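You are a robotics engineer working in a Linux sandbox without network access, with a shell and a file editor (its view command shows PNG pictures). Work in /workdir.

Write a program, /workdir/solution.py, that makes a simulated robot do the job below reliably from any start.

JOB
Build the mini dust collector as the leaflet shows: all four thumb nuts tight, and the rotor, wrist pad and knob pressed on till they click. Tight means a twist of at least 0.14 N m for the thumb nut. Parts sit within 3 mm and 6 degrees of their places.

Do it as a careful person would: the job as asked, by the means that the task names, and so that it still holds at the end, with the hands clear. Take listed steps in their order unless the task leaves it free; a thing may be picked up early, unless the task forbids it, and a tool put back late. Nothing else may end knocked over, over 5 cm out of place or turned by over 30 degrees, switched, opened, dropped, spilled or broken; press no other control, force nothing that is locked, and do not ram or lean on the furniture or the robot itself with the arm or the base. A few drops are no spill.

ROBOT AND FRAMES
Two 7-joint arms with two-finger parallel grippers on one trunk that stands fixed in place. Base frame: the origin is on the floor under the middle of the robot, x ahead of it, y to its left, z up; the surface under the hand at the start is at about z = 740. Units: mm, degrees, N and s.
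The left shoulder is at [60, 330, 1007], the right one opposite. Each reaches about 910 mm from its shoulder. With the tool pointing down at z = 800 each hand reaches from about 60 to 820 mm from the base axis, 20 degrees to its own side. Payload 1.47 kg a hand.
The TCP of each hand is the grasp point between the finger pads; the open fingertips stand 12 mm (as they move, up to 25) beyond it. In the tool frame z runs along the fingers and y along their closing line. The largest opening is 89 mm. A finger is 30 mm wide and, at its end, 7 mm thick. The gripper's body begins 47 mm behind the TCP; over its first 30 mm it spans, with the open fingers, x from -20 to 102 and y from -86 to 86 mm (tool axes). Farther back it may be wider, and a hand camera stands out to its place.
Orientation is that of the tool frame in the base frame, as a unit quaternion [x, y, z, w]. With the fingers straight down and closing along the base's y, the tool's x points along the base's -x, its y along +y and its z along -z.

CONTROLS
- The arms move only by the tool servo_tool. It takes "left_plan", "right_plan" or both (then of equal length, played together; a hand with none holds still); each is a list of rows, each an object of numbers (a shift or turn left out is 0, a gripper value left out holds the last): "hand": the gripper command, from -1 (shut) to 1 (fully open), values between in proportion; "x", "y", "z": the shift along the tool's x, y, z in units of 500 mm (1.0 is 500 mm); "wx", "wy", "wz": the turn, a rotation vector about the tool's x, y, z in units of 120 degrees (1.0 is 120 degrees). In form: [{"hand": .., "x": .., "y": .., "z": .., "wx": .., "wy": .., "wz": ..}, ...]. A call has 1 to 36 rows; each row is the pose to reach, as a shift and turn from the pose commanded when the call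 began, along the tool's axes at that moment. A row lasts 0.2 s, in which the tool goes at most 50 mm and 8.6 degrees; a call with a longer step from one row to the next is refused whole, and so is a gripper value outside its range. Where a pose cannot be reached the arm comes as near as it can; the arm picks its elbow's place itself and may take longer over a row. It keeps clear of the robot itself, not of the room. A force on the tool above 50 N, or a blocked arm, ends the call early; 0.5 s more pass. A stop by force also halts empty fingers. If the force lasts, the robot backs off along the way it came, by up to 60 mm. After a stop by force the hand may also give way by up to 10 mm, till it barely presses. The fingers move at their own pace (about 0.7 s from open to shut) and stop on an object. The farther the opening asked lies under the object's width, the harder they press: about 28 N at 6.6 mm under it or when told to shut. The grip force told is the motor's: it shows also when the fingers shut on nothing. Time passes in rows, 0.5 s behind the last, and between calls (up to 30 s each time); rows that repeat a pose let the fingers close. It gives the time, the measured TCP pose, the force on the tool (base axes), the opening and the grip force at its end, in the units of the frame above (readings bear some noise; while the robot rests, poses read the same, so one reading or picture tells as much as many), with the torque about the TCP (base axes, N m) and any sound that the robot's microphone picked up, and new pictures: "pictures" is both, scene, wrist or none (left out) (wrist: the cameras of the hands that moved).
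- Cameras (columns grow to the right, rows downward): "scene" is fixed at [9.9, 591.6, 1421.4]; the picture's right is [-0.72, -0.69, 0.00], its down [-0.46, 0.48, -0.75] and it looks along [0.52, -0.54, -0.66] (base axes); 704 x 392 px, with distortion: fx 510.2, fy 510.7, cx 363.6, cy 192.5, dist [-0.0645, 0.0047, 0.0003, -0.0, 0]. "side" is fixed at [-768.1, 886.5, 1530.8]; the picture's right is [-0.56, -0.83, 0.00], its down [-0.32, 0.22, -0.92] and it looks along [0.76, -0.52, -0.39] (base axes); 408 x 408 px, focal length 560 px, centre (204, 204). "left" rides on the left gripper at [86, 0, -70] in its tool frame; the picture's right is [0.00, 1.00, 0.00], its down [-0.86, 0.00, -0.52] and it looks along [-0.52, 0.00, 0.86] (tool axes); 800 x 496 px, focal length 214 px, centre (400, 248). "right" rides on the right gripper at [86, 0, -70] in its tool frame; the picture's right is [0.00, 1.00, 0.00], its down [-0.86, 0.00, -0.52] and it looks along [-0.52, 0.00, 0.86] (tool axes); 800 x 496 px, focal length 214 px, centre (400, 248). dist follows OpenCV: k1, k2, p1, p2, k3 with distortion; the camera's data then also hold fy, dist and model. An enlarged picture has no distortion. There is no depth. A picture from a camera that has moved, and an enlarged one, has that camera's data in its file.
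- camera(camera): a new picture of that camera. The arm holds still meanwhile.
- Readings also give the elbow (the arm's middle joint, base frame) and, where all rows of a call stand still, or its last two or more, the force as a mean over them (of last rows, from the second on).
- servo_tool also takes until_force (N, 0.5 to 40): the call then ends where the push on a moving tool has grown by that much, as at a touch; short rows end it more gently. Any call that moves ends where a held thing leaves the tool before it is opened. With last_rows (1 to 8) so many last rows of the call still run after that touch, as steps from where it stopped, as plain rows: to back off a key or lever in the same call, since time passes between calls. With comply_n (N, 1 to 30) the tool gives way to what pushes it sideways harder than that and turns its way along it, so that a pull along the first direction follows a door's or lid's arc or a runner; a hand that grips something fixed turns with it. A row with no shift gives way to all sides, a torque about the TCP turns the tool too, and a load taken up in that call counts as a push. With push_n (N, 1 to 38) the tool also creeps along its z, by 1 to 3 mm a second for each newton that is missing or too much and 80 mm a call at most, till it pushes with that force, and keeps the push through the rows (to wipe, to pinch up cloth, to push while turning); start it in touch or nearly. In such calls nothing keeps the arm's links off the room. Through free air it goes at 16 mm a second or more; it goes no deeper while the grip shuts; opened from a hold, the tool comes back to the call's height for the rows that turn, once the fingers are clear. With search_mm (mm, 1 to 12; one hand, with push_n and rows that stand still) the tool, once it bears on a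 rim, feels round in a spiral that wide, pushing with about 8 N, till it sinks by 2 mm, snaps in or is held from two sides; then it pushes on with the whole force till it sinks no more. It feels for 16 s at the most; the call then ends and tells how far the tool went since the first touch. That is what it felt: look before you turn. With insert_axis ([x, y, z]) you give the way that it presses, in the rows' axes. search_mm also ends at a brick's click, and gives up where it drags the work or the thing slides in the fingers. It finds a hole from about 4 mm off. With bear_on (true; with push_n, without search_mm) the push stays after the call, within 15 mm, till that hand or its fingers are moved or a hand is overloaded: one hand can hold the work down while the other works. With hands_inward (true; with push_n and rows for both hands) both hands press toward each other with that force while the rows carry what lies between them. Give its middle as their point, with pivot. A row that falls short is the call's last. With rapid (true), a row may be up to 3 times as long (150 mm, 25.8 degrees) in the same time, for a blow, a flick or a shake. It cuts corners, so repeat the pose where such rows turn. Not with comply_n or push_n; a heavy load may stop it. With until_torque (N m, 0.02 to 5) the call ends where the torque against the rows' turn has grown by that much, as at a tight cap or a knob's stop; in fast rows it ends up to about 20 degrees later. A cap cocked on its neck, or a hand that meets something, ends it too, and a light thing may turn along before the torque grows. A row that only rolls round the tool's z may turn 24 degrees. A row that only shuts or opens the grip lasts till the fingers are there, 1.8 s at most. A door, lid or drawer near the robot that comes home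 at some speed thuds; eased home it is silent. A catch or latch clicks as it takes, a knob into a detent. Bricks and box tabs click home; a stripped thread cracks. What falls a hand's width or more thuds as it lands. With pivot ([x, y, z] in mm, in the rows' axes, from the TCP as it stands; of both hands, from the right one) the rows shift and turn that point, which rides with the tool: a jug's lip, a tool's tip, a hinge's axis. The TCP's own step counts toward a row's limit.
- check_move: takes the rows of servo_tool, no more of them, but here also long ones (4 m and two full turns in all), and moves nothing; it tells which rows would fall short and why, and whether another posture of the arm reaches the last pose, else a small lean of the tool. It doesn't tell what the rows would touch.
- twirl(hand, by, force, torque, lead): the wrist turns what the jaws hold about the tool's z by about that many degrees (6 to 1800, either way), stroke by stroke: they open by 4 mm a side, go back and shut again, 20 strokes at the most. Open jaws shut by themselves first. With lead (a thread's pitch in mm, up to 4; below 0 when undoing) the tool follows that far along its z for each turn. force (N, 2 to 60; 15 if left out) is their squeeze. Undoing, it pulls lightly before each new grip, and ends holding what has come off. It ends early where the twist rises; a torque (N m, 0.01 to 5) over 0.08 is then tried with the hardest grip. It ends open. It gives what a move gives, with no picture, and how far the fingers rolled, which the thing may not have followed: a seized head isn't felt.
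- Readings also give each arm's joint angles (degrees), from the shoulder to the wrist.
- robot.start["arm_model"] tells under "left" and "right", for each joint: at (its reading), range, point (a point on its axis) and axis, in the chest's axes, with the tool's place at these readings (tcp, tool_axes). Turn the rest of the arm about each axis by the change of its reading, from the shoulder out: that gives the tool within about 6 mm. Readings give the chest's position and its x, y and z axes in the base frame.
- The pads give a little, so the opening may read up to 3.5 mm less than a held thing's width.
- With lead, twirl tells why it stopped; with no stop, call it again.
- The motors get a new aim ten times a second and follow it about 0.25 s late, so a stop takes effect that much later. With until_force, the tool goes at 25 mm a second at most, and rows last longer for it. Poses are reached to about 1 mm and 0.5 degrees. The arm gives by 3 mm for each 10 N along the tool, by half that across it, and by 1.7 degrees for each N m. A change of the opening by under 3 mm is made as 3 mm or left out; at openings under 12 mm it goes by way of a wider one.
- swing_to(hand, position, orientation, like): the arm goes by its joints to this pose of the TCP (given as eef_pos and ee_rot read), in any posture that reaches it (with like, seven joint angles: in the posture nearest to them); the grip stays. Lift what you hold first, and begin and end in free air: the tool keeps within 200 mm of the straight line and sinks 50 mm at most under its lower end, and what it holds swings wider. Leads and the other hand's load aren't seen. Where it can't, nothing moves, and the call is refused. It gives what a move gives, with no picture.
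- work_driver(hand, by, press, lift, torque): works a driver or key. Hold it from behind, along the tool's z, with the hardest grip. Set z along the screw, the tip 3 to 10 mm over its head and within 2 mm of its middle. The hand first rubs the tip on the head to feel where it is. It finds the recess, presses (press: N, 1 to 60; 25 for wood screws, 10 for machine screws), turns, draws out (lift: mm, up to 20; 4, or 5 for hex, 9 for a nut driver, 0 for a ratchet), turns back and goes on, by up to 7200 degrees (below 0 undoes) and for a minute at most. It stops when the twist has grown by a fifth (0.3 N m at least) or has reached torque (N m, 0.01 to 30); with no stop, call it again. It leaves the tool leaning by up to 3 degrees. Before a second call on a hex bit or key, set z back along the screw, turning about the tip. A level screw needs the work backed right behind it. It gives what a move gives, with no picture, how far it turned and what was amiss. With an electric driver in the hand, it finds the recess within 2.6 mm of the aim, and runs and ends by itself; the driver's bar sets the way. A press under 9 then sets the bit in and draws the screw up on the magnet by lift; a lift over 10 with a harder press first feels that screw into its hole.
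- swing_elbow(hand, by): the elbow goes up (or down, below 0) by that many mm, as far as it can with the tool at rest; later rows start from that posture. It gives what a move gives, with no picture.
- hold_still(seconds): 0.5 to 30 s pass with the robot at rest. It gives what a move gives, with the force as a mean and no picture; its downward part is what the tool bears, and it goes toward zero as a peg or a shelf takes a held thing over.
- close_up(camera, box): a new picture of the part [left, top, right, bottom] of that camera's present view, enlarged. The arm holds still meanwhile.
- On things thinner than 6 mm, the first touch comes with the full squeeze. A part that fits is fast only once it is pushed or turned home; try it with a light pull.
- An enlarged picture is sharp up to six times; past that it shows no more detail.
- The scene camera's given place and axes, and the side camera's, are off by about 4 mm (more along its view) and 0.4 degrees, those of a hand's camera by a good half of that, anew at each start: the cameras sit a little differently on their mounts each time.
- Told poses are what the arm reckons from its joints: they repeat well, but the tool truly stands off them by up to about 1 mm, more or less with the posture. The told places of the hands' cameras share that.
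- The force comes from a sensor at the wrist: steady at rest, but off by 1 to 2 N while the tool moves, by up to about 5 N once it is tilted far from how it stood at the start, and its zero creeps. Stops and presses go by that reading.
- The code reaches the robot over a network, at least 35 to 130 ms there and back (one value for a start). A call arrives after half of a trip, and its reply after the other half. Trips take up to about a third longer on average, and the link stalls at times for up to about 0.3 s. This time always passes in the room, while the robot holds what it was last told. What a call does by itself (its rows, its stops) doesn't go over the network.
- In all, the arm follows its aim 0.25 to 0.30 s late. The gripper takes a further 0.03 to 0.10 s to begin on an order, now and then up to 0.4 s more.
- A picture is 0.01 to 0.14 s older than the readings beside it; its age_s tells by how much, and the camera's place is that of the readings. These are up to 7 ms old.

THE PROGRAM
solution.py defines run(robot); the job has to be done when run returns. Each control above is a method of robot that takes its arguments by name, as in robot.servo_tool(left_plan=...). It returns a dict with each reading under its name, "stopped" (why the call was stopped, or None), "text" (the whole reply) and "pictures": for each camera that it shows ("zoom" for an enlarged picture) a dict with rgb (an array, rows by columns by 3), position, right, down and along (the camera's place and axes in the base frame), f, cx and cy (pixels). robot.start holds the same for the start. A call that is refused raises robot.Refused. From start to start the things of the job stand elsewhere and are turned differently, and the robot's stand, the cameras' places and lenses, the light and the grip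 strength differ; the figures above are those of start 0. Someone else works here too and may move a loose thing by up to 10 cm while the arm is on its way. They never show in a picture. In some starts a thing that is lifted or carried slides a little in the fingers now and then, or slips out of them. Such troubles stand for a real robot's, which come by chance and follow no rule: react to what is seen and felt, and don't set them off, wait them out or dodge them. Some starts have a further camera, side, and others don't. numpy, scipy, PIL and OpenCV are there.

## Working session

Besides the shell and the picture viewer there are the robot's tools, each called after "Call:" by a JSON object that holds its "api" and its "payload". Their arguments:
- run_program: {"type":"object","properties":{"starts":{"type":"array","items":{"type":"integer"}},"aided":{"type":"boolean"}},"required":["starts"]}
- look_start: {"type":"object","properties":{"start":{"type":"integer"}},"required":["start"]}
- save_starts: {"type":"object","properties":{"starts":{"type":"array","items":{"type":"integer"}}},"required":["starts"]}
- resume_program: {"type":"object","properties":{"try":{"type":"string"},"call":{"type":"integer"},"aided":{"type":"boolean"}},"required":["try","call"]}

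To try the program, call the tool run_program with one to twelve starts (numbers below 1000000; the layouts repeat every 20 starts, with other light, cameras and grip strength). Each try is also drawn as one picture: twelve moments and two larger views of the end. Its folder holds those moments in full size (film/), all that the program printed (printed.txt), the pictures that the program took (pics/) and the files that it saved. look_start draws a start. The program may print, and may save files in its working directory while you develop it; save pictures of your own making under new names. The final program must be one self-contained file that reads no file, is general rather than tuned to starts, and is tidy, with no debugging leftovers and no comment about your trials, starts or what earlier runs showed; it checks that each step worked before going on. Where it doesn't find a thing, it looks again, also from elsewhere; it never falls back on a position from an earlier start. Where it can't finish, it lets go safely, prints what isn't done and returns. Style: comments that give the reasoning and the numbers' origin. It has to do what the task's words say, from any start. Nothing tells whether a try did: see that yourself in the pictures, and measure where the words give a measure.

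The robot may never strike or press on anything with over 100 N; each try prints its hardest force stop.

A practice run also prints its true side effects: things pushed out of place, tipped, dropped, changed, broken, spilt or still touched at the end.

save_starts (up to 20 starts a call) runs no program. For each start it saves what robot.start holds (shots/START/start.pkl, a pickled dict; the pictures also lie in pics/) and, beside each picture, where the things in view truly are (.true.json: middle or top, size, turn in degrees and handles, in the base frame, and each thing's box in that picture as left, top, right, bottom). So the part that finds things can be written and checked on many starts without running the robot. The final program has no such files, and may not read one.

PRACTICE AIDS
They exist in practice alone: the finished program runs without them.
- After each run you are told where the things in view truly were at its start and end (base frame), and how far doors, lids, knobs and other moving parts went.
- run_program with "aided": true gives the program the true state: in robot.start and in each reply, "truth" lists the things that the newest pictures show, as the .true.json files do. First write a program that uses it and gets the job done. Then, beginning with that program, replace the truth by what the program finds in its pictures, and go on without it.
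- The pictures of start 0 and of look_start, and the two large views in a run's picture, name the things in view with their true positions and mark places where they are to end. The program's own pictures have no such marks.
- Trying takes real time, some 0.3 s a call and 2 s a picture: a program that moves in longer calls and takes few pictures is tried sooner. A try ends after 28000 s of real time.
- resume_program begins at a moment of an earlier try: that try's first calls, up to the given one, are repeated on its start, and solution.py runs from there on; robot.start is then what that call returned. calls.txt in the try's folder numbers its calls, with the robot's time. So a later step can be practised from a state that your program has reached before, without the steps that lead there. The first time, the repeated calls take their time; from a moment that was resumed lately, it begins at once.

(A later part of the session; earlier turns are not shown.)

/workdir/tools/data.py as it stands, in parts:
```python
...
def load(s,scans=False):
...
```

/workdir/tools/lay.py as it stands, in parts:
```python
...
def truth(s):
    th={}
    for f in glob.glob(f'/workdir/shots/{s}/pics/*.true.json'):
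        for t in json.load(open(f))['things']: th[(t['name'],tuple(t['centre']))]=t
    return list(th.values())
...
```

```bash
cd /workdir; cat src/80_build.py
```

```text
# ---------------------------------------------------------------- looking

# Places of the left hand for the wide pictures; the right hand's are opposite. They lie above
# the leaflet's top (260 mm), and together they show all of the table that the arms reach.
STATIONS = ((540, 450), (540, 250), (520, 50))
# A part that was lost may lie on the table, on a mat or at any height on the other parts.
GROUND = [TABLE + MAT_HEIGHT / 2]
FLOORS = GROUND + [TABLE + height for height in (14, 26, 40, 54, 68, 80)]
LEVEL_SLACK = [3, 3, 2, 0.01, 0.01, 2]
# The share of a shape's edges that the pictures must bear out. True fits reach 0.65 to 1;
# an empty seat, which is shaped like its part, can reach 0.45.
FOUND, SURELY_FOUND = 0.45, 0.58


class Looker:
    """Keeps the scene up to date, with one arm at work and the other out of its way."""

    def __init__(self, robot):
        self.link = Link(robot)
        self.arms = [Arm(self.link, side) for side in ("left", "right")]
        self.scene = Scene()
        self.work_seen_by = None
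        self.surveys = 0

    @property
    def active(self):
        return self.arms[0]

    def park(self, arm):
        point = (330, 450 * arm.sign, 1000)
        travel(self.scene, arm, down(point, arm.outward(point) - 60 * arm.sign))
        # After strong pitches the arm may be left with its elbow or wrist turned over.
        if np.abs(arm.read("joint angles")[[2, 4]]).max() > 110:
            self.link.call("swing_to", hand=arm.side, position=arm.read("eef_pos").tolist(),
                           orientation=arm.read("ee_rot").tolist(), like=arm.easy_joints.tolist())
            arm.aim = arm.pose

    def go(self, arm, pose, gap=None):
        if arm is not self.active:
            self.park(self.active)
            self.arms = self.arms[::-1]
        travel(self.scene, arm, pose, gap)

    def prepare(self):
        for arm in self.arms:
            self.park(arm)
        for arm in self.arms:
            if arm.calibrate() < 0.7:
                arm.move(shift(60, -60 * arm.sign) @ arm.aim)
                if arm.calibrate() < 0.5:
                    raise Trouble(f"the {arm.side} camera doesn't show the fingers")

    def survey(self):
        """Wide pictures of the table, each time with the cameras turned another way."""
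        views, way = [], self.surveys % 3
        self.surveys += 1
        for arm in self.arms:
            for x, y in STATIONS:
                point = (x, y * arm.sign - 60, 1030)
                yaw = (-90 * arm.sign, arm.outward(point) - 35 * arm.sign, 90 * arm.sign)[way]
                self.go(arm, down(point, yaw), WIDEST)
                views.append(arm.look())
        return Survey(views)

    def take_stock(self, lost=None):
        """Find all the loose parts anew, and the assembly if it has gone from its place."""
        scene = self.scene
        for _ in range(3):
            survey = self.survey()
            survey.map_ground(scene)
            scene.things = [thing for thing in scene.things if thing.built_in or thing.kind == "leaflet"]
            if scene.of_kind("base") and not scene.work.measured:
                work = scene.work
                for found in survey.find(work.kind, scene.of_kind("leaflet"), 1, [work.pose[2, 3]], []):
                    scene.move_work(level(found.pose))
            lacking = []
            for kind in LOOKS:
                count = (4 if kind in ("damper", "nut") else 1) - len(scene.of_kind(kind))
                floors = FLOORS if kind == lost else GROUND
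                found = survey.find(kind, scene.things, count, floors, scene.false_finds) if count else []
                scene.things += found
                lacking += [kind] * (count - len(found))
            for base in scene.loose("base"):
                base.pose, base.built_in = level(base.pose), True
            if not lacking:
                return
        print("Not found on the table:", ", ".join(lacking))

    def picture(self, arm, thing, point, radius):
        """An enlarged picture round a point that knows what may hide the thing."""
        if arm.load:
            arm.load.pose = arm.pose @ arm.hold
        view = arm.look(point, radius)
        view.mind(self.scene.others(thing), point, 1.6 * radius)
        return view

    def pair(self, thing, arm=None):
        """Two close pictures of a thing from side by side, if possible by the given arm."""
        radius, arm = max(65, thing.shape.radius + 20), arm or self.active
        ways = {each: viewpoints(self.scene, each, thing.middle, radius) for each in self.arms}
        arm = min(self.arms, key=lambda each: ways[each][0] + 5 * (each is not arm))
        if not ways[arm][1]:
            raise Trouble(f"the {thing.kind} is out of reach")
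        views = []
        for pose in ways[arm][1]:
            self.go(arm, pose, WIDEST)
            views.append(self.picture(arm, thing, thing.middle, radius))
        return views

    def scan(self, thing):
        """Measure a loose part, and the small ones beside it."""
        views = self.pair(thing, min(self.arms, key=lambda arm: norm(thing.middle - arm.shoulder)))
        beside = [other for other in self.scene.others(thing) if other.kind in SMALL
                  and not (other.measured or other.built_in) and norm(other.middle - thing.middle) < 50]
        for part in (thing, *beside):
            for view in views:
                view.mind(self.scene.others(part), part.middle, part.shape.radius)
            pose, share = locate(part.kind, part.pose, views)
            taken = any(norm(apply(pose, part.shape.middle) - other.middle) < 8
                        for other in self.scene.others(part) if other.kind == part.kind)
            if share > FOUND and not taken:
                part.pose, part.measured = pose, True
        if not thing.measured:
            self.scene.false_finds.append(thing)
            raise Trouble(f"no {thing.kind} is where one was seen")

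    def scan_work(self, arm):
        """Measure where the assembly stands. Returns the pictures."""
        if not self.scene.of_kind("base"):
            raise Trouble("the base was not found")
        work = self.scene.work
        views = self.pair(work, arm)
        for reach, step, yaws in ((4, 2, steps(2, 2)), (24, 3, np.add.outer([0, 180], steps(12, 3)).ravel())):
            moves = grid(steps(reach, step), steps(reach, step), [0])
            _, pose = search_pose(work.shape, work.pose, views, moves, step, yaws)
            for fine in (3, 1.5):
                pose, share = fit_pose(work.shape, pose, views, LEVEL_SLACK, fine)
            work.measured = share > FOUND
            if work.measured:
                self.scene.move_work(level(pose))
                self.work_seen_by = self.active
                return views
        raise Trouble(f"the {work.kind} is not where it was")

    def seat_of(self, step, near=None):
        """A step's seat; of those that differ only by a turn, the one nearest to a pose."""
        host = self.scene.of_kind(step.host)[0].pose
        if near is None or not SYMMETRY[step.kind]:
            return host @ step.seat @ turn(z=0 if near is None else yaw_of(inv(host) @ near))
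        return min((host @ seat for seat in step.seats), key=lambda seat: norm(rotvec(inv(seat) @ near)))

    def inspect(self, arm, step, part):
        """Look at a part on the assembly. Returns how high its foot is over its seat."""
        views = self.scan_work(arm)
        for view in views:
            view.mind(self.scene.others(part), part.middle, part.shape.radius + step.mouth)
        seat = self.seat_of(step, part.pose)
        _, pose = search_pose(part.shape, seat, views, grid([0], [0], np.arange(-2, step.mouth + 2)), 1)
        pose, share = fit_pose(part.shape, pose, views, [1.5, 1.5, 2, 2, 2, 2])
        off = inv(seat) @ pose
        if share < SURELY_FOUND or norm(off[:2, 3]) > 2.5 or tilt_of(off) > 5:
            raise Trouble("it is not seen in its place")
        part.pose = level(pose)
        return step.height(off)


# ---------------------------------------------------------------- building

ATTEMPTS = 6
# Where a part is tried next if it doesn't go on, along the tool's x and y. The fingers centre
# it along y, so x is the less sure.
NUDGES = ((0, 0), (1.2, 0), (-1.2, 0), (0, 1.2), (0, -1.2), (2.2, 0), (-2.2, 0))
NUT_WIDTH, NUT_OPENING = 22, 32
# A nut is tight at 0.14 N m; the wrist's reading scatters by 0.015.
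TIGHT = 0.155


class Builder(Looker):
    def __init__(self, robot):
        super().__init__(robot)
        self.last_pick = self.lifted = None
        self.placed = {}

    def take_hold(self, pick):
        """Close the fingers on a part. Returns its pose in the hand."""
        arm, thing, grasp = pick.arm, pick.thing, pick.grasp
        self.last_pick = pick
        # The way in runs between the pads, as steeply as they allow.
        closing = pick.tool[:3, 1]
        way = unit([0, 0, 1] - closing * closing[2])
        top = apply(thing.pose, thing.shape.surface)[:, 2].max()
        tips = apply(pick.tool, hand_surface(pick.opening))[:, 2].min()
        rise = shift(*way * (top + 5 - tips) / way[2])
        self.go(arm, rise @ pick.tool, pick.opening)
        if arm.feel(rise @ pick.tool) > 3:
            raise Trouble(f"something is in the way over the {thing.kind}")
        # Someone may have moved it meanwhile. This look also shares the arm's error at the grasp.
        view = self.picture(arm, thing, thing.middle, thing.shape.radius + 14)
        _, pose = search_pose(thing.shape, pick.pose, [view], grid(steps(3, 1), steps(3, 1), [0]), 1)
        pose, share = fit_pose(thing.shape, pose, [view], [1.5, 1.5, 0.3, 0.5, 0.5, 1])
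        if share < FOUND:
            thing.measured = False
            raise Trouble(f"the {thing.kind} is no longer where it was")
        tool = pose @ grasp.tool
        arm.settle(rise @ tool)
        if arm.feel(tool, 3, 2.5) > 3:
            raise Trouble(f"the fingers touched something beside the {thing.kind}")
        # A full squeeze would pinch a damper's hole.
        arm.grip(13 if thing.kind == "damper" else 0)
        if not arm.grips or abs(arm.gap - grasp.width) > 3.5:
            raise Trouble(f"the fingers did not close on the {thing.kind}")
        # The pads centre the part and turn it flat against themselves.
        off = apply(inv(arm.pose) @ pose, grasp.point) - apply(inv(grasp.tool), grasp.point)
        return shift(off[0], 0, off[2]) @ inv(grasp.tool)

    def pick_up(self, pick):
        pick.arm.hold = self.take_hold(pick)
        pick.arm.load, pick.thing.measured, self.lifted = pick.thing, False, pick.thing.kind

    def let_go(self, arm):
        _, opening = room(self.scene.relief(arm.load), arm.pose, round(arm.gap))
        if arm.load:
            arm.load.pose = arm.pose @ arm.hold
        arm.grip(opening + 2)
        arm.load = None

    def measure_hold(self, arm):
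        """Find the part in the fingers. It may have slid between the pads or swung on them."""
        part = arm.load
        if not arm.grips:
            raise Trouble(f"the {part.kind} slipped out of the fingers")
        view = self.picture(arm, part, apply(arm.pose @ arm.hold, part.shape.middle), part.shape.radius + 14)
        # Of what the opening lacks of a damper's width, the rubber gives three quarters.
        squash = np.diag([1, 0.25 + 0.75 * arm.gap / 16 if part.kind == "damper" else 1, 1, 1])
        hold = squash @ arm.hold
        pose, share = fit_pose(part.shape, view.tool @ hold, [view], [1, 0.3, 0.12, 1, 2, 0.5], 2, view.tool)
        swings = [about((0, 0, fingertip(arm.gap) - 3), turn(y=swing)) for swing in steps(24, 4)]
        _, slid = max((search_pose(part.shape, view.tool @ swing @ hold, [view], grid([0], [0], steps(9, 1)), 1)
                       for swing in swings), key=lambda found: found[0])
        slid, slid_share = fit_pose(part.shape, slid, [view], [1, 0.3, 2, 1, 4, 0.5], 2, view.tool)
        # One picture tells depth only to a millimetre, so a slide is believed only if it is plain.
        if slid_share > share + (0.12 if abs((slid - pose)[2, 3]) < 1.6 else 0):
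            pose, share = slid, slid_share
        if share < FOUND:
            raise Trouble(f"the {part.kind} is not seen in the fingers")
        arm.hold = inv(view.tool) @ pose @ inv(hold) @ arm.hold

    def put_down(self, arm, pose):
        self.go(arm, pose)
        arm.feel(raised(pose, 8))
        arm.feel(pose, 3, 1.5)
        self.let_go(arm)

    def set_base(self):
        """Bring the base within reach, and learn from it how far each arm's told height is off."""
        self.gauge_height(self.active)
        way = plan_pull(self.scene, self.arms)
        if way.any():
            self.pull_base(way)
        for arm in self.arms:
            self.gauge_height(arm)

    def gauge_height(self, arm):
        self.scan_work(arm)
        arm, error = self.work_seen_by, self.scene.work.pose[2, 3] - TABLE
        arm.height_error, arm.aim = arm.height_error + error, raised(arm.aim, -error)
        self.scene.move_work(raised(self.scene.work.pose, -error))

    def pull_base(self, way):
        """Slide the base by its power block, with that end raised a little so that it can't dig in."""
        choices = picks(self.scene, self.arms, self.scene.work)
        if not choices:
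            raise Trouble("the base is out of reach")
        arm = choices[0].arm
        hold = self.take_hold(choices[0])
        arm.move(raised(arm.aim, 3))
        short = arm.feel(shift(*way) @ arm.aim, 10)
        arm.feel(raised(arm.aim, -3), 3, 1)
        self.scene.move_work(level(arm.pose @ hold))
        self.work_seen_by = None
        self.let_go(arm)
        if short > 10:
            raise Trouble("the base met something on its way")

    def fetch(self, step, pitch):
        """Pick up a part so that it can go straight into its place. Returns the arm and the seat.

        A part that lies badly, or on the wrong side of the table, is first stood somewhere else.
        """
        scene = self.scene
        for _ in range(5):
            parts = scene.loose(step.kind)
            if not parts:
                raise Trouble("it was not found")
            for part in parts:
                if not part.measured:
                    self.scan(part)
            choices = [found for found in (picks(scene, self.arms, part) for part in parts) if found]
            # A part that fell on the assembly hides it and is in the way, so it's taken off first.
            fallen = [found for found in choices if scene.lies_on_work(found[0].thing)]
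            plans = [plan_fitting(scene, step, found, pitch) for found in choices if not fallen]
            if any(plans):
                pick, seat = min(filter(None, plans), key=lambda plan: plan[0].cost)
                if self.work_seen_by is not pick.arm:
                    self.scan_work(pick.arm)
                self.pick_up(pick)
                return pick.arm, seat
            pick, rest = plan_clearing(scene, self.arms, step, fallen or choices)
            self.pick_up(pick)
            self.put_down(pick.arm, rest)
        raise Trouble("no grip on it was found that lets it go in")

    def set_in(self, arm, step, seat):
        """Lower the held part into its place by sight and feel, and let go of it."""
        host = self.scene.of_kind(step.host)[0]

        def hand_at(height):
            return raised(host.pose @ seat, height) @ inv(arm.hold)

        def height():
            return step.height(inv(host.pose @ seat) @ arm.pose @ arm.hold)

        self.go(arm, hand_at(step.mouth))
        self.measure_hold(arm)
        # From here the camera errs as the hand does, so the error drops out.
        view = self.picture(arm, host, apply(host.pose @ seat, (0, 0, step.mouth)), arm.load.shape.radius + 45)
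        pose, share = fit_pose(host.shape, host.pose, [view], [1, 1, 0.5, 0.01, 0.01, 0.3])
        if share > FOUND:
            self.scene.move_work(level(pose) @ inv(host.pose) @ self.scene.work.pose)
        for nudge in NUDGES:
            aside = shift(*apply(turn(z=yaw_of(arm.pose)), (*nudge, 0)))
            if arm.feel(aside @ hand_at(step.mouth + 3)) > 3:
                raise Trouble("something is in the way over its place")
            arm.settle(aside @ hand_at(step.mouth + 3))
            # A damper is let go in the air; the others go on till they bear.
            bottom = step.release or -3
            # At each stop the arm gives way to a push from the side, so the next try binds less.
            for force in (3, 5, 6, 6, 6):
                before = height()
                arm.feel(raised(arm.aim, bottom - before), force, 1.5)
                if height() < bottom + 2 or (force > 3 and height() > before - 0.8):
                    break
            self.measure_hold(arm)
            if height() < step.inside:
                self.let_go(arm)
                return
            arm.feel(raised(arm.aim, step.mouth + 3 - height()), 8)
        raise Trouble("it did not go into its place")

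    def place(self, step, pitch):
        arm, seat = self.fetch(step, pitch)
        part = arm.load
        self.set_in(arm, step, seat)
        part.built_in, part.pose = True, self.scene.of_kind(step.host)[0].pose @ seat
        try:
            if self.inspect(arm, step, part) > (step.inside if step.kind in FASTENED else 2.5):
                raise Trouble("it is not down in its place")
        except Trouble:
            part.built_in = False
            raise
        return part

    def handiest(self, point):
        """The arm that works best straight over a point."""
        return min(self.arms, key=lambda arm: arm.strain(down(point, arm.outward(point) + 180))
                   + (arm is not self.active))

    def tighten(self, step, nut):
        """Run a nut down its stud in strokes of the wrist, then twist it tight."""
        # The fingertips stay 3.5 mm over the frame, so that the pads have all of the nut.
        grip_point = (0, 0, 3.5 + fingertip(NUT_WIDTH))
        arm = self.handiest(apply(self.seat_of(step), grip_point))
        if self.work_seen_by is not arm:
            self.scan_work(arm)
        wound, sweep = plan_stroke(self.scene, arm, apply(self.seat_of(step), grip_point))
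        self.go(arm, wound, NUT_OPENING)
        if arm.feel(wound, 3, 3) > 3:
            raise Trouble("the fingers touched something beside the nut")
        # Six turns bring it down; the strokes suffice for twice as many.
        for _ in range(round(12 * 360 / sweep)):
            arm.settle(wound)
            self.grip_nut(arm)
            met_twist = arm.spin(sweep, until_torque=0.07)
            self.wind_back(arm, wound)
            if met_twist and self.twist(arm, wound, sweep) >= TIGHT:
                if self.inspect(arm, step, nut) > 2:
                    raise Trouble("it jams above the frame")
                return
        raise Trouble("it did not get tight")

    @staticmethod
    def grip_nut(arm):
        arm.grip(0)
        if abs(arm.gap - NUT_WIDTH) > 3.5:
            raise Trouble("the fingers did not close on the nut")

    @staticmethod
    def wind_back(arm, wound):
        arm.grip(NUT_OPENING)
        arm.spin(arm.roll(arm.aim) - arm.roll(wound))

    def twist(self, arm, wound, sweep):
        """Turn a nut on in small steps. Returns the greatest twist that it bore at rest.

        The pads ride over its knurls at about 0.2 N m, once in 30 degrees, so it can't be stripped.
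        """
        arm.settle(wound)
        zero, most = arm.read("ft_torque")[2], 0.0
        self.grip_nut(arm)
        for turned in range(5, min(sweep, 90) + 1, 5):
            arm.play([arm.aim @ turn(z=5)] * 3)
            most = max(most, arm.read("ft_torque")[2] - zero)
            if most > TIGHT + 0.03 or (turned >= 30 and most < 0.05):
                break
        self.wind_back(arm, wound)
        return most

    def press(self, step, part, clicks):
        """Press a part home with the shut fingertips, harder and harder till it clicks."""
        tip_point = (0, 0, part.shape.size[2] + fingertip(0))
        arm = self.handiest(apply(part.pose, tip_point))
        if self.link.clicks == clicks:
            if self.work_seen_by is not arm:
                self.scan_work(arm)
            on_top = plan_press(self.scene, arm, apply(part.pose, tip_point))
            self.go(arm, on_top, 0)
            arm.feel(raised(on_top, 4))
            arm.feel(raised(on_top, -step.mouth), 3, 1)
            for force in (10, 18, 26, 33, 38, 38):
                # The arm bends aside as it pushes, by 0.15 mm for each newton; that is given back.
                aside = shift(*0.15 * arm.read("contact_force")[:2])
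                arm.play([aside @ arm.aim] * 8, push_n=force)
                if self.link.clicks > clicks:
                    break
            # The push has left the commanded pose up to 25 mm below the hand.
            arm.play(arm.path(raised(arm.aim, 40), 6))
            arm.aim = arm.pose
        if self.inspect(arm, step, part) > 2.5 or self.link.clicks == clicks:
            raise Trouble("it did not click home")

    def fit(self, step, attempt, clicks):
        if step not in self.placed:
            # If a slanted grip keeps failing, the part is stood up for a plain one.
            self.placed[step] = self.place(step, 0 if attempt in (2, 3) else step.pitch)
        if step.kind == "nut":
            self.tighten(step, self.placed[step])
        elif step.kind in FASTENED:
            self.press(step, self.placed[step], clicks)

    def free_hands(self):
        """Put a part that is still held back where it lay, and open the fingers."""
        for arm in self.arms:
            arm.aim = arm.pose
            if arm.load and arm.grips:
                self.put_down(arm, self.last_pick.tool)
            elif arm.grips:
                self.let_go(arm)
            arm.load = None

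    def keep_trying(self, name, action):
        """Do something; when it fails, take stock of the table and try again."""
        self.scene.failed_lines, self.lifted = [], None
        for attempt in range(ATTEMPTS):
            try:
                if attempt:
                    self.free_hands()
                    self.take_stock(self.lifted)
                self.last_pick = None
                return action(attempt)
            except (Trouble, self.link.robot.Refused) as trouble:
                print(f"{name}: {trouble}")
                self.work_seen_by = None
                if self.last_pick:
                    self.scene.failed_lines.append(self.last_pick.tool[:3, 1])
        raise Trouble(f"{ATTEMPTS} attempts at the {name} failed")


def run(robot):
    builder, left = Builder(robot), list(STEPS)
    try:
        builder.prepare()
        builder.take_stock()
        builder.keep_trying("base", lambda attempt: builder.set_base())
        while left:
            step, clicks = left[0], builder.link.clicks
            builder.keep_trying(step.name, lambda attempt: builder.fit(step, attempt, clicks))
            left.pop(0)
    except (Trouble, robot.Refused) as trouble:
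        print(f"Giving up: {trouble}.")
    try:
        builder.free_hands()
        for arm in builder.arms:
            builder.park(arm)
    except (Trouble, robot.Refused) as trouble:
        print(f"The hands could not be drawn back: {trouble}.")
    print("Not done: " + ", ".join(step.name for step in left) if left else "The dust collector is built.")
```

```bash
cd /workdir; cat src/dev_log.py src/dev_trace.py; cat tools/lg.sh tools/sec.sh; grep -n '!! ' runs/014_start211/log.txt | head -20
```

```text
# ================================================================ practice only
import pickle, time, traceback
np.set_printoptions(precision=2, suppress=True, linewidth=200)
NAME={'base':'collector base','cover':'collector cover','frame':'fan frame','grille':'grille','filter':'pleated filter','rotor':'fan rotor','knob':'speed knob','nut':'thumb nut','damper':'rubber damper','pad':'wrist pad'}
_LOG=[None]
def say(*a):
    if _LOG[0] is None: _LOG[0]=open('log.txt','w')
    print(*a,file=_LOG[0],flush=True)
class Spy:
    def __init__(s,robot):
        s._r=robot; s.start=robot.start; s._f=open('calls.pkl','wb'); s._n=0; s._keep('start',{},robot.start); s.truth=robot.start.get('truth')
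    def _keep(s,name,kw,r):
        if isinstance(r,dict):
            r=dict(r); r['pictures']={c:{k:v for k,v in p.items() if k!='rgb'}|{'sum':int(np.asarray(p['rgb']).sum(dtype=np.int64))} for c,p in r.get('pictures',{}).items()}
        pickle.dump((name,kw,r),s._f); s._f.flush()
    def __getattr__(s,name):
        f=getattr(s._r,name)
        if name=='Refused': return f
        def g(**kw):
            s._n+=1
            try: r=f(**kw)
            except s._r.Refused as e:
                s._keep(name,kw,str(e)); say(f'#{s._n}',name,'REFUSED',e); raise
            s._keep(name,kw,r)
            if r.get('truth'): s.truth=r['truth']
            h=kw.get('hand') or ('left' if 'left_plan' in kw else 'right' if 'right_plan' in kw else None)
            if name=='hold_still': h=getattr(s,'_h','left')
            if h and name!='check_move':
                s.__dict__['_h']=h
                extra=[l for l in r['text'].split('\n') if l and not l.startswith(('left_','right_','time_s','chest','left joints','right joints','stopped'))]
                rows=kw.get(h+'_plan',[{}]); R=np.eye(4);R[:3,:3]=Rotation.from_quat(r[h+'_ee_rot']).as_matrix()
                say(f'#{s._n} {r["time_s"]}s {h[0]}',name if name!='servo_tool' else f'n{len(rows)}'+(f' g{(rows[-1]["hand"]+1)*44.4:.0f}' if 'hand' in rows[-1] else ''),
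                    *[f'{k}={v}' for k,v in kw.items() if not k.endswith('_plan') and k!='hand'],'p',r[h+'_eef_pos'],f'y{yaw_of(R):.1f} t{180-tilt_of(R):.1f} q{r[h+"_joint angles"][6]:.0f}','F',r[h+'_contact_force'],'T',r[h+'_ft_torque'],'gap',r[h+'_finger_gap'],r[h+'_grip_force'],*(['STOP',r['stopped'].split('; the commanded')[0].replace('stopped in ','').replace('the force on the tool changed by as much as was asked','touch')] if r['stopped'] else []),*extra)
            else: say(f'#{s._n}',name,*kw.values() if name!='check_move' else [r['text']])
            return r
        return g
    _h='left'
def true_poses(truth):
    T={}
    for k,n in NAME.items():
        T[k]=[shift(*t['centre'][:2],t['foot_top_z'][0])@turn(z=t['yaw']) for t in truth if t['name']==n and not t['tilt']]
    return T
_main=globals().get('run')
def run(robot):
    t0=time.time()
    try: (globals().get('explore') or _main)(Spy(robot))
    except Exception: say(traceback.format_exc()); print(traceback.format_exc()[-600:])
    say('real time',round(time.time()-t0),'cpu',round(time.process_time()))
def _trace():
    g=globals(); short=lambda P:f"{P[:3,3].round(2)} y{yaw_of(P):.1f} t{tilt_of(P):.1f}"
    kind_of={id(s):k for k,s in SHAPES.items()}; quiet=[0]
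    f0=g['fit_pose']
    def fit(shape,pose,views,slack,reach=2.0,axes=np.eye(4)):
        P,s=f0(shape,pose,views,slack,reach,axes)
        if not quiet[0] and id(shape) in kind_of:
            d=(apply(P,shape.middle)-apply(pose,shape.middle))@axes[:3,:3]
            say('   fit',kind_of[id(shape)],short(P),'d',d.round(2),(rotvec(P@inv(pose))@axes[:3,:3]).round(1),f's{s:.2f} n{sum(len(v.edges(shape,P)[0]) for v in views)}','R'+str(rotvec(P).round(1)))
        return P,s
    g['fit_pose']=fit
    def hush(f,after=None):
        def w(*a,**k):
            quiet[0]+=1
            try: r=f(*a,**k)
            finally: quiet[0]-=1
            if after: after(a,r)
            return r
        return w
    g['locate']=hush(g['locate'],lambda a,r:say('   locate',a[0],short(r[0]),f'moved {norm((r[0]-a[1])[:3,3]):.1f} s{r[1]:.2f}','R'+str(rotvec(r[0]).round(1))))
    Survey.find=hush(Survey.find,lambda a,r:say('   find',a[1],*[t.middle.round() for t in r]))
    def name(x):
        if isinstance(x,Pick): return f'{x.thing.kind} {x.arm.side} cost{x.cost:.1f} p{x.grasp.pitch:.0f} o{x.grasp.offset} open{x.opening:.0f} {short(x.tool)}'
        return x.side if isinstance(x,Arm) else x.name if isinstance(x,Step) else x.kind if isinstance(x,Thing) else ''
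    def wrap_(cls,n):
        f=getattr(cls,n)
        def w(self,*a):
            say('>>',n,*[name(x) for x in a],f'cpu{time.process_time():.0f}')
            try: r=f(self,*a)
            except Trouble as e:
                if not getattr(e,'said',0): e.said=1; say('!! TROUBLE',n,e)
                raise
            if n in('inspect','twist'): say('<<',n,round(r,3))
            if n=='gauge_height': say('CORR',self.active.side,-self.active.height_error)
            if n=='measure_hold': say('<< hold',a[0].load.kind,a[0].hold[:3,3].round(2),rotvec(inv(self.last_pick.grasp.tool)@inv(a[0].hold)).round(1),'foot on work',apply(inv(self.scene.work.pose)@a[0].pose@a[0].hold,(0,0,0)).round(2))
            return r
        setattr(cls,n,w)
    for n in('take_stock','scan','scan_work','inspect'): wrap_(Looker,n)
    for n in('take_hold','measure_hold','put_down','pull_base','gauge_height','set_in','tighten','twist','press','fit','free_hands'): wrap_(Builder,n)
_trace()
#!/bin/bash
# lg.sh START FROM TO : compact log between call numbers
d=$(ls -d /workdir/runs/*_start$1 | tail -1)
awk -v a=$2 -v b=$3 '/^#[0-9]+ /{n=substr($1,2)+0} n>=a&&n<=b' $d/log.txt | grep -v close_up | sed -E 's/ T \[[^]]*, ([-0-9.]+)\]/ Tz\1/; s/until_force=/uf/; s/ R\[.*//; s/, /,/g; s/ +/ /g; s/\(left hand\): |\(right hand\): //; s/ [0-9.]+s ([lr]) / \1 /' | cut -c1-${4:-170}
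#!/bin/bash
# sec.sh START from-regex to-regex [width]
d=$(ls -d /workdir/runs/*_start$1 | tail -1)
awk -v a="$2" -v b="$3" '!f&&$0~a{f=1;print;next} f{print} f&&$0~b{exit}' $d/log.txt | grep -v "close_up\| n3 p\|^>> meas" | sed -E 's/until_force=/uf/; s/ R\[.*//; s/ T \[[^]]*, ([-0-9.]+)\]/ Tz\1/; s/, /,/g; s/ +/ /g; s/\((left|right) hand\): //; s/ [0-9.]+s ([lr]) / \1 /' | cut -c1-${4:-150}
233:!! TROUBLE take_hold the right arm was stopped: it fell short
237:!! TROUBLE take_stock the right arm was stopped: it fell short
241:!! TROUBLE take_stock the right arm was stopped: it fell short
245:!! TROUBLE take_stock the right arm was stopped: it fell short
249:!! TROUBLE take_stock the right arm was stopped: it fell short
253:!! TROUBLE take_stock the right arm was stopped: it fell short
```

```bash
cd /workdir; cat tools/kin.py; python3 -c "
import pickle,glob
s=pickle.load(open(sorted(glob.glob('shots/*/start.pkl'))[0],'rb'))
import pprint; pprint.pprint(s['arm_model'],width=200,compact=True)"
```

```text
import numpy as np,pickle
from scipy.spatial.transform import Rotation as Rot
def fk(m,q,all=False):
    R=np.eye(3);t=np.zeros(3);pts=[];ax=[]
    for a,p,x,v in zip(m['at'],m['point'],m['axis'],q):
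        x=np.array(x)/np.linalg.norm(x);p=np.array(p)
        pts.append(R@p+t);ax.append(R@x)
        r=Rot.from_rotvec(x*np.radians(v-a)).as_matrix()
        t=t+R@(p-r@p);R=R@r
    P=R@np.array(m['tcp'])+t;Q=R@np.array(m['tool_axes']).T
    return (P,Q,np.array(pts),np.array(ax)) if all else (P,Q)
if __name__=='__main__':
    np.set_printoptions(precision=2,suppress=True)
    d=pickle.load(open('shots/0/start.pkl','rb'))
    for h in('left','right'):
        m=d['arm_model'][h]
        for x in fk(m,[0]*7,True): print(x)
    for s in range(20):
        d=pickle.load(open(f'shots/{s}/start.pkl','rb'))
        o=[]
        for h in('left','right'):
            p=d['pictures'][h];R=Rot.from_quat(d[h+'_ee_rot']).as_matrix()
            o+=[R.T@(p['position']-d[h+'_eef_pos']),R.T@p['along'],p['f'],p['cx'],p['cy'],p.get('dist')]
        print(s,*o,d['pictures']['scene']['position'])
{'left': {'at': [-51.08, -29.03, 33.7, 128.72, 16.03, 76.5, 155.34],
          'axis': [[0.0, 0.0, -1.0], [-0.778, 0.6283, 0.0], [0.3049, 0.3775, -0.8744], [-0.3425, 0.9001, 0.2692], [-0.8841, -0.4057, 0.232], [-0.417, 0.9089, 0.0006], [-0.0011, -0.0012, 1.0]],
          'point': [[60.0, 330.0, 0.0], [60.0, 330.0, 0.0], [-29.3, 219.4, 256.2], [17.3, 230.8, 277.4], [344.8, 357.5, 270.4], [344.8, 357.5, 270.4], [414.0, 389.3, 173.5]],
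          'range': [[-175.0, 175.0], [-116.0, 118.0], [-175.0, 175.0], [-3.0, 181.0], [-175.0, 175.0], [-95.0, 178.0], [-175.0, 175.0]],
          'slides': [False, False, False, False, False, False, False],
          'tcp': [414.1, 389.5, 23.7],
          'tool_axes': [[-1.0, 0.0002, -0.0011], [0.0002, 1.0, 0.0012], [0.0011, 0.0012, -1.0]]},
 'right': {'at': [43.79, -13.12, -5.03, 116.04, -1.17, 77.0, -140.86],
           'axis': [[0.0, 0.0, 1.0], [-0.692, 0.7219, 0.0], [-0.1639, -0.1571, 0.9739], [-0.6277, 0.7782, 0.0199], [0.7557, 0.6152, -0.2245], [-0.6313, 0.7755, 0.0001], [0.0003, 0.0004, -1.0]],
           'point': [[60.0, -330.0, 0.0], [60.0, -330.0, 0.0], [12.0, -376.0, 285.4], [51.9, -344.1, 297.2], [325.3, -123.6, 295.9], [325.3, -123.6, 295.9], [384.2, -75.6, 198.9]],
           'range': [[-175.0, 175.0], [-116.0, 118.0], [-175.0, 175.0], [-3.0, 181.0], [-175.0, 175.0], [-95.0, 178.0], [-175.0, 175.0]],
           'slides': [False, False, False, False, False, False, False],
           'tcp': [384.3, -75.6, 49.1],
           'tool_axes': [[-1.0, -0.0002, -0.0003], [-0.0002, 1.0, 0.0004], [0.0003, 0.0004, -1.0]]}}
```

```bash
cd /workdir; sed -n 215,242p runs/014_start211/log.txt | cut -c1-330; echo; grep -n '!! ' runs/014_start219/log.txt | head -20
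```

```text
#125 224.3s l n7 g89 p [565.8, 55.5, 968.2] y160.0 t0.2 q10 F [0.0, -0.6, 0.6] T [0.09, 0.0, 0.01] gap 88.8 0.0
#126 close_up left [360, 88, 584, 312]
   fit base [529.86 -32.67 739.92] y-86.5 t0.0 d [-0.49  0.02  0.45] [0.  0.  0.2] s0.85 n791 R[ -0.    0.  -86.5]
   fit base [529.86 -32.68 739.93] y-86.5 t0.0 d [-0.   -0.    0.01] [0. 0. 0.] s0.84 n791 R[ -0.    0.  -86.5]
   fit damper [513.39 -75.18 751.85] y-41.4 t0.4 d [ 0.23 -0.16 -0.08] [0.2 0.3 0. ] s1.00 n163 R[  0.    0.4 -41.4]
<< inspect -0.082
>> fit damper 4   cpu42
>> scan_work right cpu43
#127 230.4s l n20 p [352.5, 412.8, 998.0] y-51.7 t0.4 q116 F [-0.2, -0.3, 0.4] T [0.05, -0.02, 0.01] gap 88.8 0.1
#128 231.7s l n3 p [329.8, 450.2, 1000.2] y-36.1 t0.3 q125 F [0.1, 0.0, 0.1] T [0.01, 0.01, 0.0] gap 88.8 0.1
#129 234.8s r n12 g89 p [437.7, -50.8, 970.7] y99.7 t0.3 q117 F [-0.2, -0.1, 0.0] T [0.02, -0.04, 0.01] gap 88.8 0.1
#130 close_up right [211, 84, 437, 310]
#131 237.1s r n7 g89 p [622.7, -18.0, 968.2] y100.2 t0.2 q122 F [0.2, -0.2, 0.0] T [0.02, 0.01, -0.01] gap 88.8 0.0
#132 close_up right [356, 86, 580, 310]
   fit base [530.1  -33.04 739.3 ] y-86.6 t0.0 d [ 0.24 -0.36 -0.63] [ 0.  -0.  -0.2] s0.79 n773 R[  0.    0.  -86.6]
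   fit base [530.1  -33.04 739.29] y-86.6 t0.0 d [ 0.   -0.   -0.01] [ 0. -0. -0.] s0.79 n773 R[  0.    0.  -86.6]
>> take_hold damper right cost5.7 p-30 o-11 open30 [303.12 315.45 767.19] y-172.4 t120.0 cpu44
#133 241.7s r n20 g30 p [177.8, 237.4, 851.7] y173.5 t0.5 q110 F [-0.3, 0.0, -0.3] T [0.01, -0.03, 0.02] gap 30.0 0.2 right hand out of reach, approached as far as the arm can: row 14 (row 14: the arm would meet the other arm; short by 18.0 mm and 3.0 degrees)
!! TROUBLE take_hold the right arm was stopped: it fell short
>> free_hands cpu44
>> take_stock  cpu44
#134 243.4s r n20 g89 p [177.6, 237.5, 851.7] y173.5 t0.3 q110 F [0.0, 0.0, -0.3] T [0.01, 0.0, -0.01] gap 88.8 0.1 right hand out of reach, approached as far as the arm can: row 1 (row 1: the arm would meet the other arm; short by 5.0 mm and 0.0 degrees)
!! TROUBLE take_stock the right arm was stopped: it fell short
>> free_hands cpu44
>> take_stock  cpu44
#135 244.4s r n20 g89 p [177.7, 237.5, 851.7] y173.5 t0.3 q110 F [0.1, -0.1, -0.2] T [0.02, 0.01, 0.0] gap 88.8 0.2 right hand out of reach, approached as far as the arm can: row 1 (row 1: the arm would meet the other arm; short by 5.0 mm and 0.0 degrees)
!! TROUBLE take_stock the right arm was stopped: it fell short
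>> free_hands cpu44

246:!! TROUBLE put_down the right arm was stopped: it fell short
298:!! TROUBLE put_down the right arm was stopped: it fell short
355:!! TROUBLE put_down the right arm was stopped: it fell short
410:!! TROUBLE put_down the right arm was stopped: it fell short
461:!! TROUBLE take_hold the fingers did not close on the damper
513:!! TROUBLE put_down the right arm was stopped: it fell short
```

```bash
cd /workdir; cat tools/calls.py; cat tools/t4.py; cat tools/fake.py
```

```text
import pickle,glob,cv2,numpy as np,os,re
def folder(r):
    r=str(r); g=[r] if os.path.isdir(r) else sorted(glob.glob(f'/workdir/runs/*_start{r}')) if '_' not in r else glob.glob(f'/workdir/runs/*{r.split("_")[0]}_start{r.split("_")[1]}'); return g[-1]
def calls(r):
    d=folder(r);f=open(d+'/calls.pkl','rb');L=[]
    try:
        while 1: L.append(pickle.load(f))
    except (EOFError,pickle.UnpicklingError): pass
    fs=sorted(glob.glob(d+'/pics/*.png'),key=lambda p:int(os.path.basename(p).split('_')[0]))
    q={}
    for p in fs: q.setdefault(os.path.basename(p)[:-4].split('_')[1],[]).append(p)
    for n,kw,r in L:
        if isinstance(r,dict):
            for c,p in r['pictures'].items(): p['file']=q[c].pop(0) if q.get(c) else None
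    return L
def pic(p):
    p=dict(p);p['rgb']=cv2.imread(p['file'])[...,::-1].copy()
    if int(p['rgb'].sum(dtype=np.int64))!=p['sum']: print('picture differs',p['file'])
    return p
from data import *
from fake import Fake
for s in map(int,sys.argv[1:]) if sys.argv[1:] else STARTS:
    sc=saved_scene(s);sc.things=[Thing(*t) for t in pickle.load(open(f'/workdir/pics/fine{s}.pkl','rb'))];L=Link(Fake(s%20));arms=[Arm(L,h) for h in('left','right')];t0=time.time()
    b=sc.of_kind('base')[0];b.built_in=True;w=plan_pull(sc,arms);o=[f'pull{w[:2].round()}'+(picks(sc,arms,b)[0].arm.side[0] if w.any() else '')];b.pose=shift(*w)@b.pose
    d=lambda p:f"{p.arm.side[0]}{p.cost:.1f}"+(f"p{p.grasp.pitch:.0f}o{p.grasp.offset}" if p.grasp.pitch or p.grasp.offset else '')+(f'({tilt_of(p.thing.pose):.0f})' if tilt_of(p.thing.pose)>8 else '')
    for st in STEPS:
        r=st.kind[:2]+':';th=sc.loose(st.kind)[0]
        for i in range(4):
            ch=[c for c in(picks(sc,arms,t) for t in sc.loose(st.kind)) if c];pl=[p for p in(plan_fitting(sc,st,c,st.pitch) for c in ch) if p]
            if pl: p=min(pl,key=lambda p:p[0].cost)[0];r+=d(p);th=p.thing;break
            try: p,rest=plan_clearing(sc,arms,st,ch)
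            except Trouble as e: r+='!!'+str(e);break
            t=p.thing;r+=t.kind[:2]+d(p)+'>';P=rest@inv(p.grasp.tool);c=apply(P,t.shape.middle)
            t.pose=P if 60<tilt_of(P)<120 else shift(*c[:2],740+6*sc.mats[tuple(np.int32(c[:2]-MAP_CORNER))].item())@turn(z=yaw_of(P))
        th.pose=sc.of_kind(st.host)[0].pose@st.seat;th.built_in=True
        if st.kind=='nut': r+=f'/{plan_stroke(sc,p.arm,apply(th.pose,(0,0,28)))[1]}'
        o.append(r)
    print(s,f'{time.time()-t0:.0f}s',*o)
"""kinematic stand-in for the robot: checks rows, no physics"""
import sys,pickle,numpy as np,os,time
sys.path.insert(0,'/workdir/tools')
from lay import truth
from scipy.spatial.transform import Rotation as R
class Fake:
    class Refused(Exception): pass
    def __init__(s,n):
        s.start=pickle.load(open(f'/workdir/shots/{n}/start.pkl','rb'));s.start['truth']=truth(n);s.r={k:v for k,v in s.start.items() if k!='pictures'};s.r['pictures']={}
    def servo_tool(s,**kw):
        h='left' if 'left_plan' in kw else 'right';rows=kw[h+'_plan'];assert len(rows)<=36
        p0=np.array(s.r[h+'_eef_pos']);R0=R.from_quat(s.r[h+'_ee_rot']);p,Q=p0,R0;q=list(s.r[h+'_joint angles']);sg=1 if h=='left' else -1
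        for w in rows:
            p1=p0+R0.apply([w[k]*500 for k in'xyz']);Q1=R0*R.from_rotvec([w['w'+k]*120 for k in'xyz'],degrees=True);d=(Q.inv()*Q1).as_rotvec(degrees=True)
            if np.linalg.norm(p1-p)>50 or np.linalg.norm(d)>(24 if np.linalg.norm(p1-p)+np.linalg.norm(d[:2])<1e-3 else 8.6): raise s.Refused(f'step {p1-p} {d}')
            p,Q=p1,Q1
            if 'hand' in w: s.r[h+'_finger_gap']=(w['hand']+1)*44.4
            o=Q.inv().apply((p-[60,330*sg,0])*[1,1,0]);a=sg*np.degrees(np.arctan2(o[1],o[0]));q[6]+=(a-q[6]+180)%360-180
            if abs(q[6])>178 and not getattr(s,'w',0): s.w=1;print('q7',q[6],h,s.r['time_s'],p)
        s.r=dict(s.r);s.r.update({h+'_eef_pos':list(p.round(2)),h+'_ee_rot':list(Q.as_quat()),h+'_joint angles':q,'time_s':round(s.r['time_s']+.6+.2*len(rows),1)});return s.r
    def camera(s,camera): return {'pictures':{camera:s.start['pictures'][camera]}}
    def close_up(s,camera,box): return {'pictures':{'zoom':s.start['pictures'][camera]}}
    def swing_to(s,**k): return s.r
if __name__=='__main__':
    os.chdir('/tmp');g={};exec(open('/workdir/solution.py').read(),g);g['mount_from_fingers']=lambda v:(g['TOLD_MOUNT'],1)
    for n in sys.argv[1:]:
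        t=time.time();f=Fake(int(n));g['run'](f);print(n,f.r['time_s'],round(time.time()-t,1))
```

```bash
cd /workdir; grep -h "out of reach" runs/014_*/log.txt | sed -E 's/ F \[.*gap [0-9.]+ [0-9.]+//; s/hand out of reach, approached as far as the arm can//' | cut -c1-200; echo; sed -n 228,246p runs/014_start219/log.txt | cut -c1-200; grep -n "out of reach" runs/014_start203/log.txt | cut -c1-20
```

```text
#142 313.3s l n4 p [412.5, -236.5, 808.1] y-160.3 t63.6 q122 left : row 2 (row 2: the arm would meet the other arm; short by 2.0 mm and 6.0 degrees)
#133 241.7s r n20 g30 p [177.8, 237.4, 851.7] y173.5 t0.5 q110 right : row 14 (row 14: the arm would meet the other arm; short by 18.0 mm and 3.0 degrees)
#134 243.4s r n20 g89 p [177.6, 237.5, 851.7] y173.5 t0.3 q110 right : row 1 (row 1: the arm would meet the other arm; short by 5.0 mm and 0.0 degrees)
#135 244.4s r n20 g89 p [177.7, 237.5, 851.7] y173.5 t0.3 q110 right : row 1 (row 1: the arm would meet the other arm; short by 5.0 mm and 0.0 degrees)
#136 245.4s r n20 g89 p [177.7, 237.5, 851.7] y173.5 t0.3 q110 right : row 1 (row 1: the arm would meet the other arm; short by 5.0 mm and 0.0 degrees)
#137 246.4s r n20 g89 p [177.7, 237.5, 851.7] y173.5 t0.3 q110 right : row 1 (row 1: the arm would meet the other arm; short by 5.0 mm and 0.0 degrees)
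#138 247.4s r n20 g89 p [177.7, 237.5, 851.7] y173.5 t0.3 q110 right : row 1 (row 1: the arm would meet the other arm; short by 5.0 mm and 0.0 degrees)
#139 248.4s r n20 p [177.7, 237.5, 851.7] y173.5 t0.3 q110 right : row 1 (row 1: the arm would meet the other arm; short by 5.0 mm and 0.0 degrees)
#143 306.2s r n10 p [353.7, 215.6, 810.4] y160.2 t44.1 q129 right : row 5 (row 5: the arm would meet the other arm; short by 1.0 mm and 8.0 degrees)
#176 413.3s r n10 p [354.0, 215.9, 811.2] y160.0 t42.1 q125 right : row 4 (row 4: the arm would meet the other arm; short by 0.0 mm and 4.0 degrees)
#214 541.8s r n11 p [353.2, 216.1, 811.2] y160.0 t34.5 q98 right : row 4 (row 4: the arm would meet the other arm; short by 0.0 mm and 6.0 degrees)
#250 655.5s r n10 p [354.2, 215.7, 811.2] y160.3 t37.5 q112 right : row 3 (row 3: the arm would meet the other arm; short by 0.0 mm and 3.0 degrees)
#317 867.2s r n11 p [353.7, 216.1, 810.6] y159.9 t33.8 q111 right : row 4 (row 4: the arm would meet the other arm; short by 0.0 mm and 6.0 degrees)

#134 258.6s r n7 g89 p [552.3, -140.0, 967.3] y-100.0 t0.2 q-35 F [0.0, 0.0, 0.1] T [0.0, 0.02, 0.0] gap 88.8 0.1
#135 close_up right [216, 86, 440, 311]
   fit base [ 458.78 -127.03  739.57] y-99.3 t0.0 d [ 0.05 -0.49  0.05] [-0.  -0.  -0.1] s0.82 n744 R[ -0.   -0.  -99.3]
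   fit base [ 458.78 -127.03  739.57] y-99.3 t0.0 d [ 0. -0. -0.] [-0.  0.  0.] s0.82 n744 R[ -0.   -0.  -99.3]
   fit damper [ 433.13 -165.17  751.48] y140.7 t0.2 d [ 0.   -0.51 -1.1 ] [-0.2  0.  -0. ] s0.99 n149 R[ -0.1   0.2 140.7]
<< inspect -0.096
>> fit damper 4   cpu43
>> take_hold damper right cost6.2 p90 o-11 open30 [359.01 266.67 767.45] y-88.4 t180.0 cpu71
#136 291.6s r n14 g30 p [356.6, 266.3, 853.0] y-88.2 t0.1 q-7 F [-0.2, 0.0, 0.0] T [0.0, -0.01, 0.0] gap 30.0 0.0
#137 295.0s r n14 until_force=4 p [358.1, 266.9, 783.8] y-88.2 t0.1 q-6 F [0.0, 0.0, 0.3] T [0.0, 0.02, -0.01] gap 30.0 0.0
#138 close_up right [362, 247, 444, 330]
   fit damper [358.95 249.62 747.03] y91.6 t90.1 d [ 0.47 -0.04  0.15] [-0.1  0.   0. ] s0.99 n98 R[-70.5  68.6  70.4]
#139 296.4s r n3 p [358.2, 266.8, 783.9] y-88.2 t0.1 q-6 F [0.0, 0.0, 0.2] T [0.0, 0.01, 0.0] gap 30.0 0.1
#140 298.4s r n7 until_force=3 p [358.9, 266.4, 768.0] y-88.2 t0.1 q-5 F [0.0, 0.1, 0.1] T [-0.02, 0.02, 0.01] gap 30.0 0.2
#141 299.6s r n2 g13 p [359.0, 266.4, 768.1] y-88.7 t0.1 q-5 F [-0.1, 0.2, 0.2] T [-0.03, 0.0, 0.0] gap 14.0 2.5
>> put_down right  cpu71
#142 304.6s r n20 p [353.7, 216.9, 811.3] y160.0 t23.1 q117 F [-0.7, 0.5, -0.4] T [-0.08, -0.12, -0.01] gap 14.0 2.7
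#143 306.2s r n10 p [353.7, 215.6, 810.4] y160.2 t44.1 q129 F [-1.6, 0.0, -0.5] T [-0.02, -0.21, 0.06] gap 14.0 2.7 right hand out of reach, approached as far as the arm can: row 5 (row 5: the arm wou
!! TROUBLE put_down the right arm was stopped: it fell short
240:#142 313.3s l n4
```

```bash
cd /workdir; cat tools/lay.py | head -30; PYTHONPATH=tools python3 -c "
from lay import truth
for s in range(20):
    T=truth(s)
    print(s,[(t['name'],[round(v) for v in t['centre']],[round(v) for v in t['size']],round(t['yaw'])) for t in T if 'leaf' in t['name'] or 'stand' in t['name'] or 'sheet' in t['name']])
print(set(t['name'] for t in T))
"
```

```text
import pickle,json,glob,cv2,numpy as np,sys
def truth(s):
    th={}
    for f in glob.glob(f'/workdir/shots/{s}/pics/*.true.json'):
        for t in json.load(open(f))['things']: th[(t['name'],tuple(t['centre']))]=t
    return list(th.values())
if __name__=='__main__':
  cells=[]
  for s in range(20):
    d=pickle.load(open(f'/workdir/shots/{s}/start.pkl','rb'));k=2.6
    X,Y=np.meshgrid(np.arange(1000,200,-k),np.arange(560,-700,-k),indexing='ij');P=np.stack([X,Y,X*0+743],-1)
    im=None
    for c in('scene',):
        p=d['pictures'][c];C=np.array([p['right'],p['down'],p['along']]);q=(P-p['position'])@C.T;u=q[...,:2]/q[...,2:];r2=(u**2).sum(-1,keepdims=True);D=p.get('dist',[0,0])
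        u=u*(1+D[0]*r2+D[1]*r2**2)*p['f']+[p['cx'],p['cy']];im=cv2.remap(np.asarray(p['rgb'])[...,::-1].copy(),u.astype('f'),None,cv2.INTER_LINEAR)
    px=lambda x,y:(int((560-y)/k),int((1000-x)/k))
    for y in(330,-330): cv2.circle(im,px(60,y),int(695/k),(0,255,0) if y>0 else (0,0,255),1)
    T=truth(s)
    for t in T: cv2.circle(im,px(*t['centre'][:2]),2,(0,255,255),-1)
    b=[t for t in T if t['name']=='collector base'][0];a=np.radians(b['yaw']);R=np.array([[np.cos(a),-np.sin(a)],[np.sin(a),np.cos(a)]])
    S=np.array([[x,y] for x in(-41,41) for y in(-19,63)])@R.T+b['centre'][:2]
    o=[]
    for y in(330,-330):
        dd=[np.linalg.norm(S-R[:,1]*m-[60,y],axis=1).max() for m in range(400)];o+=[int(dd[0]),next((m for m in range(400) if dd[m]<690),None)]
    far={n:int(max(np.hypot(t['centre'][0]-60,t['centre'][1]-y) for t in T if n in t['name'])) for n,y in(('nut',330),('knob',330),('pad',330),('frame',330),('grille',-330),('cover',-330)) if any(n in t['name'] for t in T)}
    print(s,b['centre'][:2],b['yaw'],'L',o[:2],'R',o[2:],far)
    cv2.putText(im,str(s),(5,20),0,.7,(0,255,255),2);cells.append(im)
  cv2.imwrite('/workdir/pics/a.png',np.vstack([np.hstack(cells[i:i+4]) for i in range(0,20,4)]))Traceback (most recent call last):
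  File "<string>", line 2, in <module>
    from lay import truth
  File "/workdir/tools/lay.py", line 1, in <module>
    import pickle,json,glob,cv2,numpy as np,sys
ModuleNotFoundError: No module named 'cv2'
```

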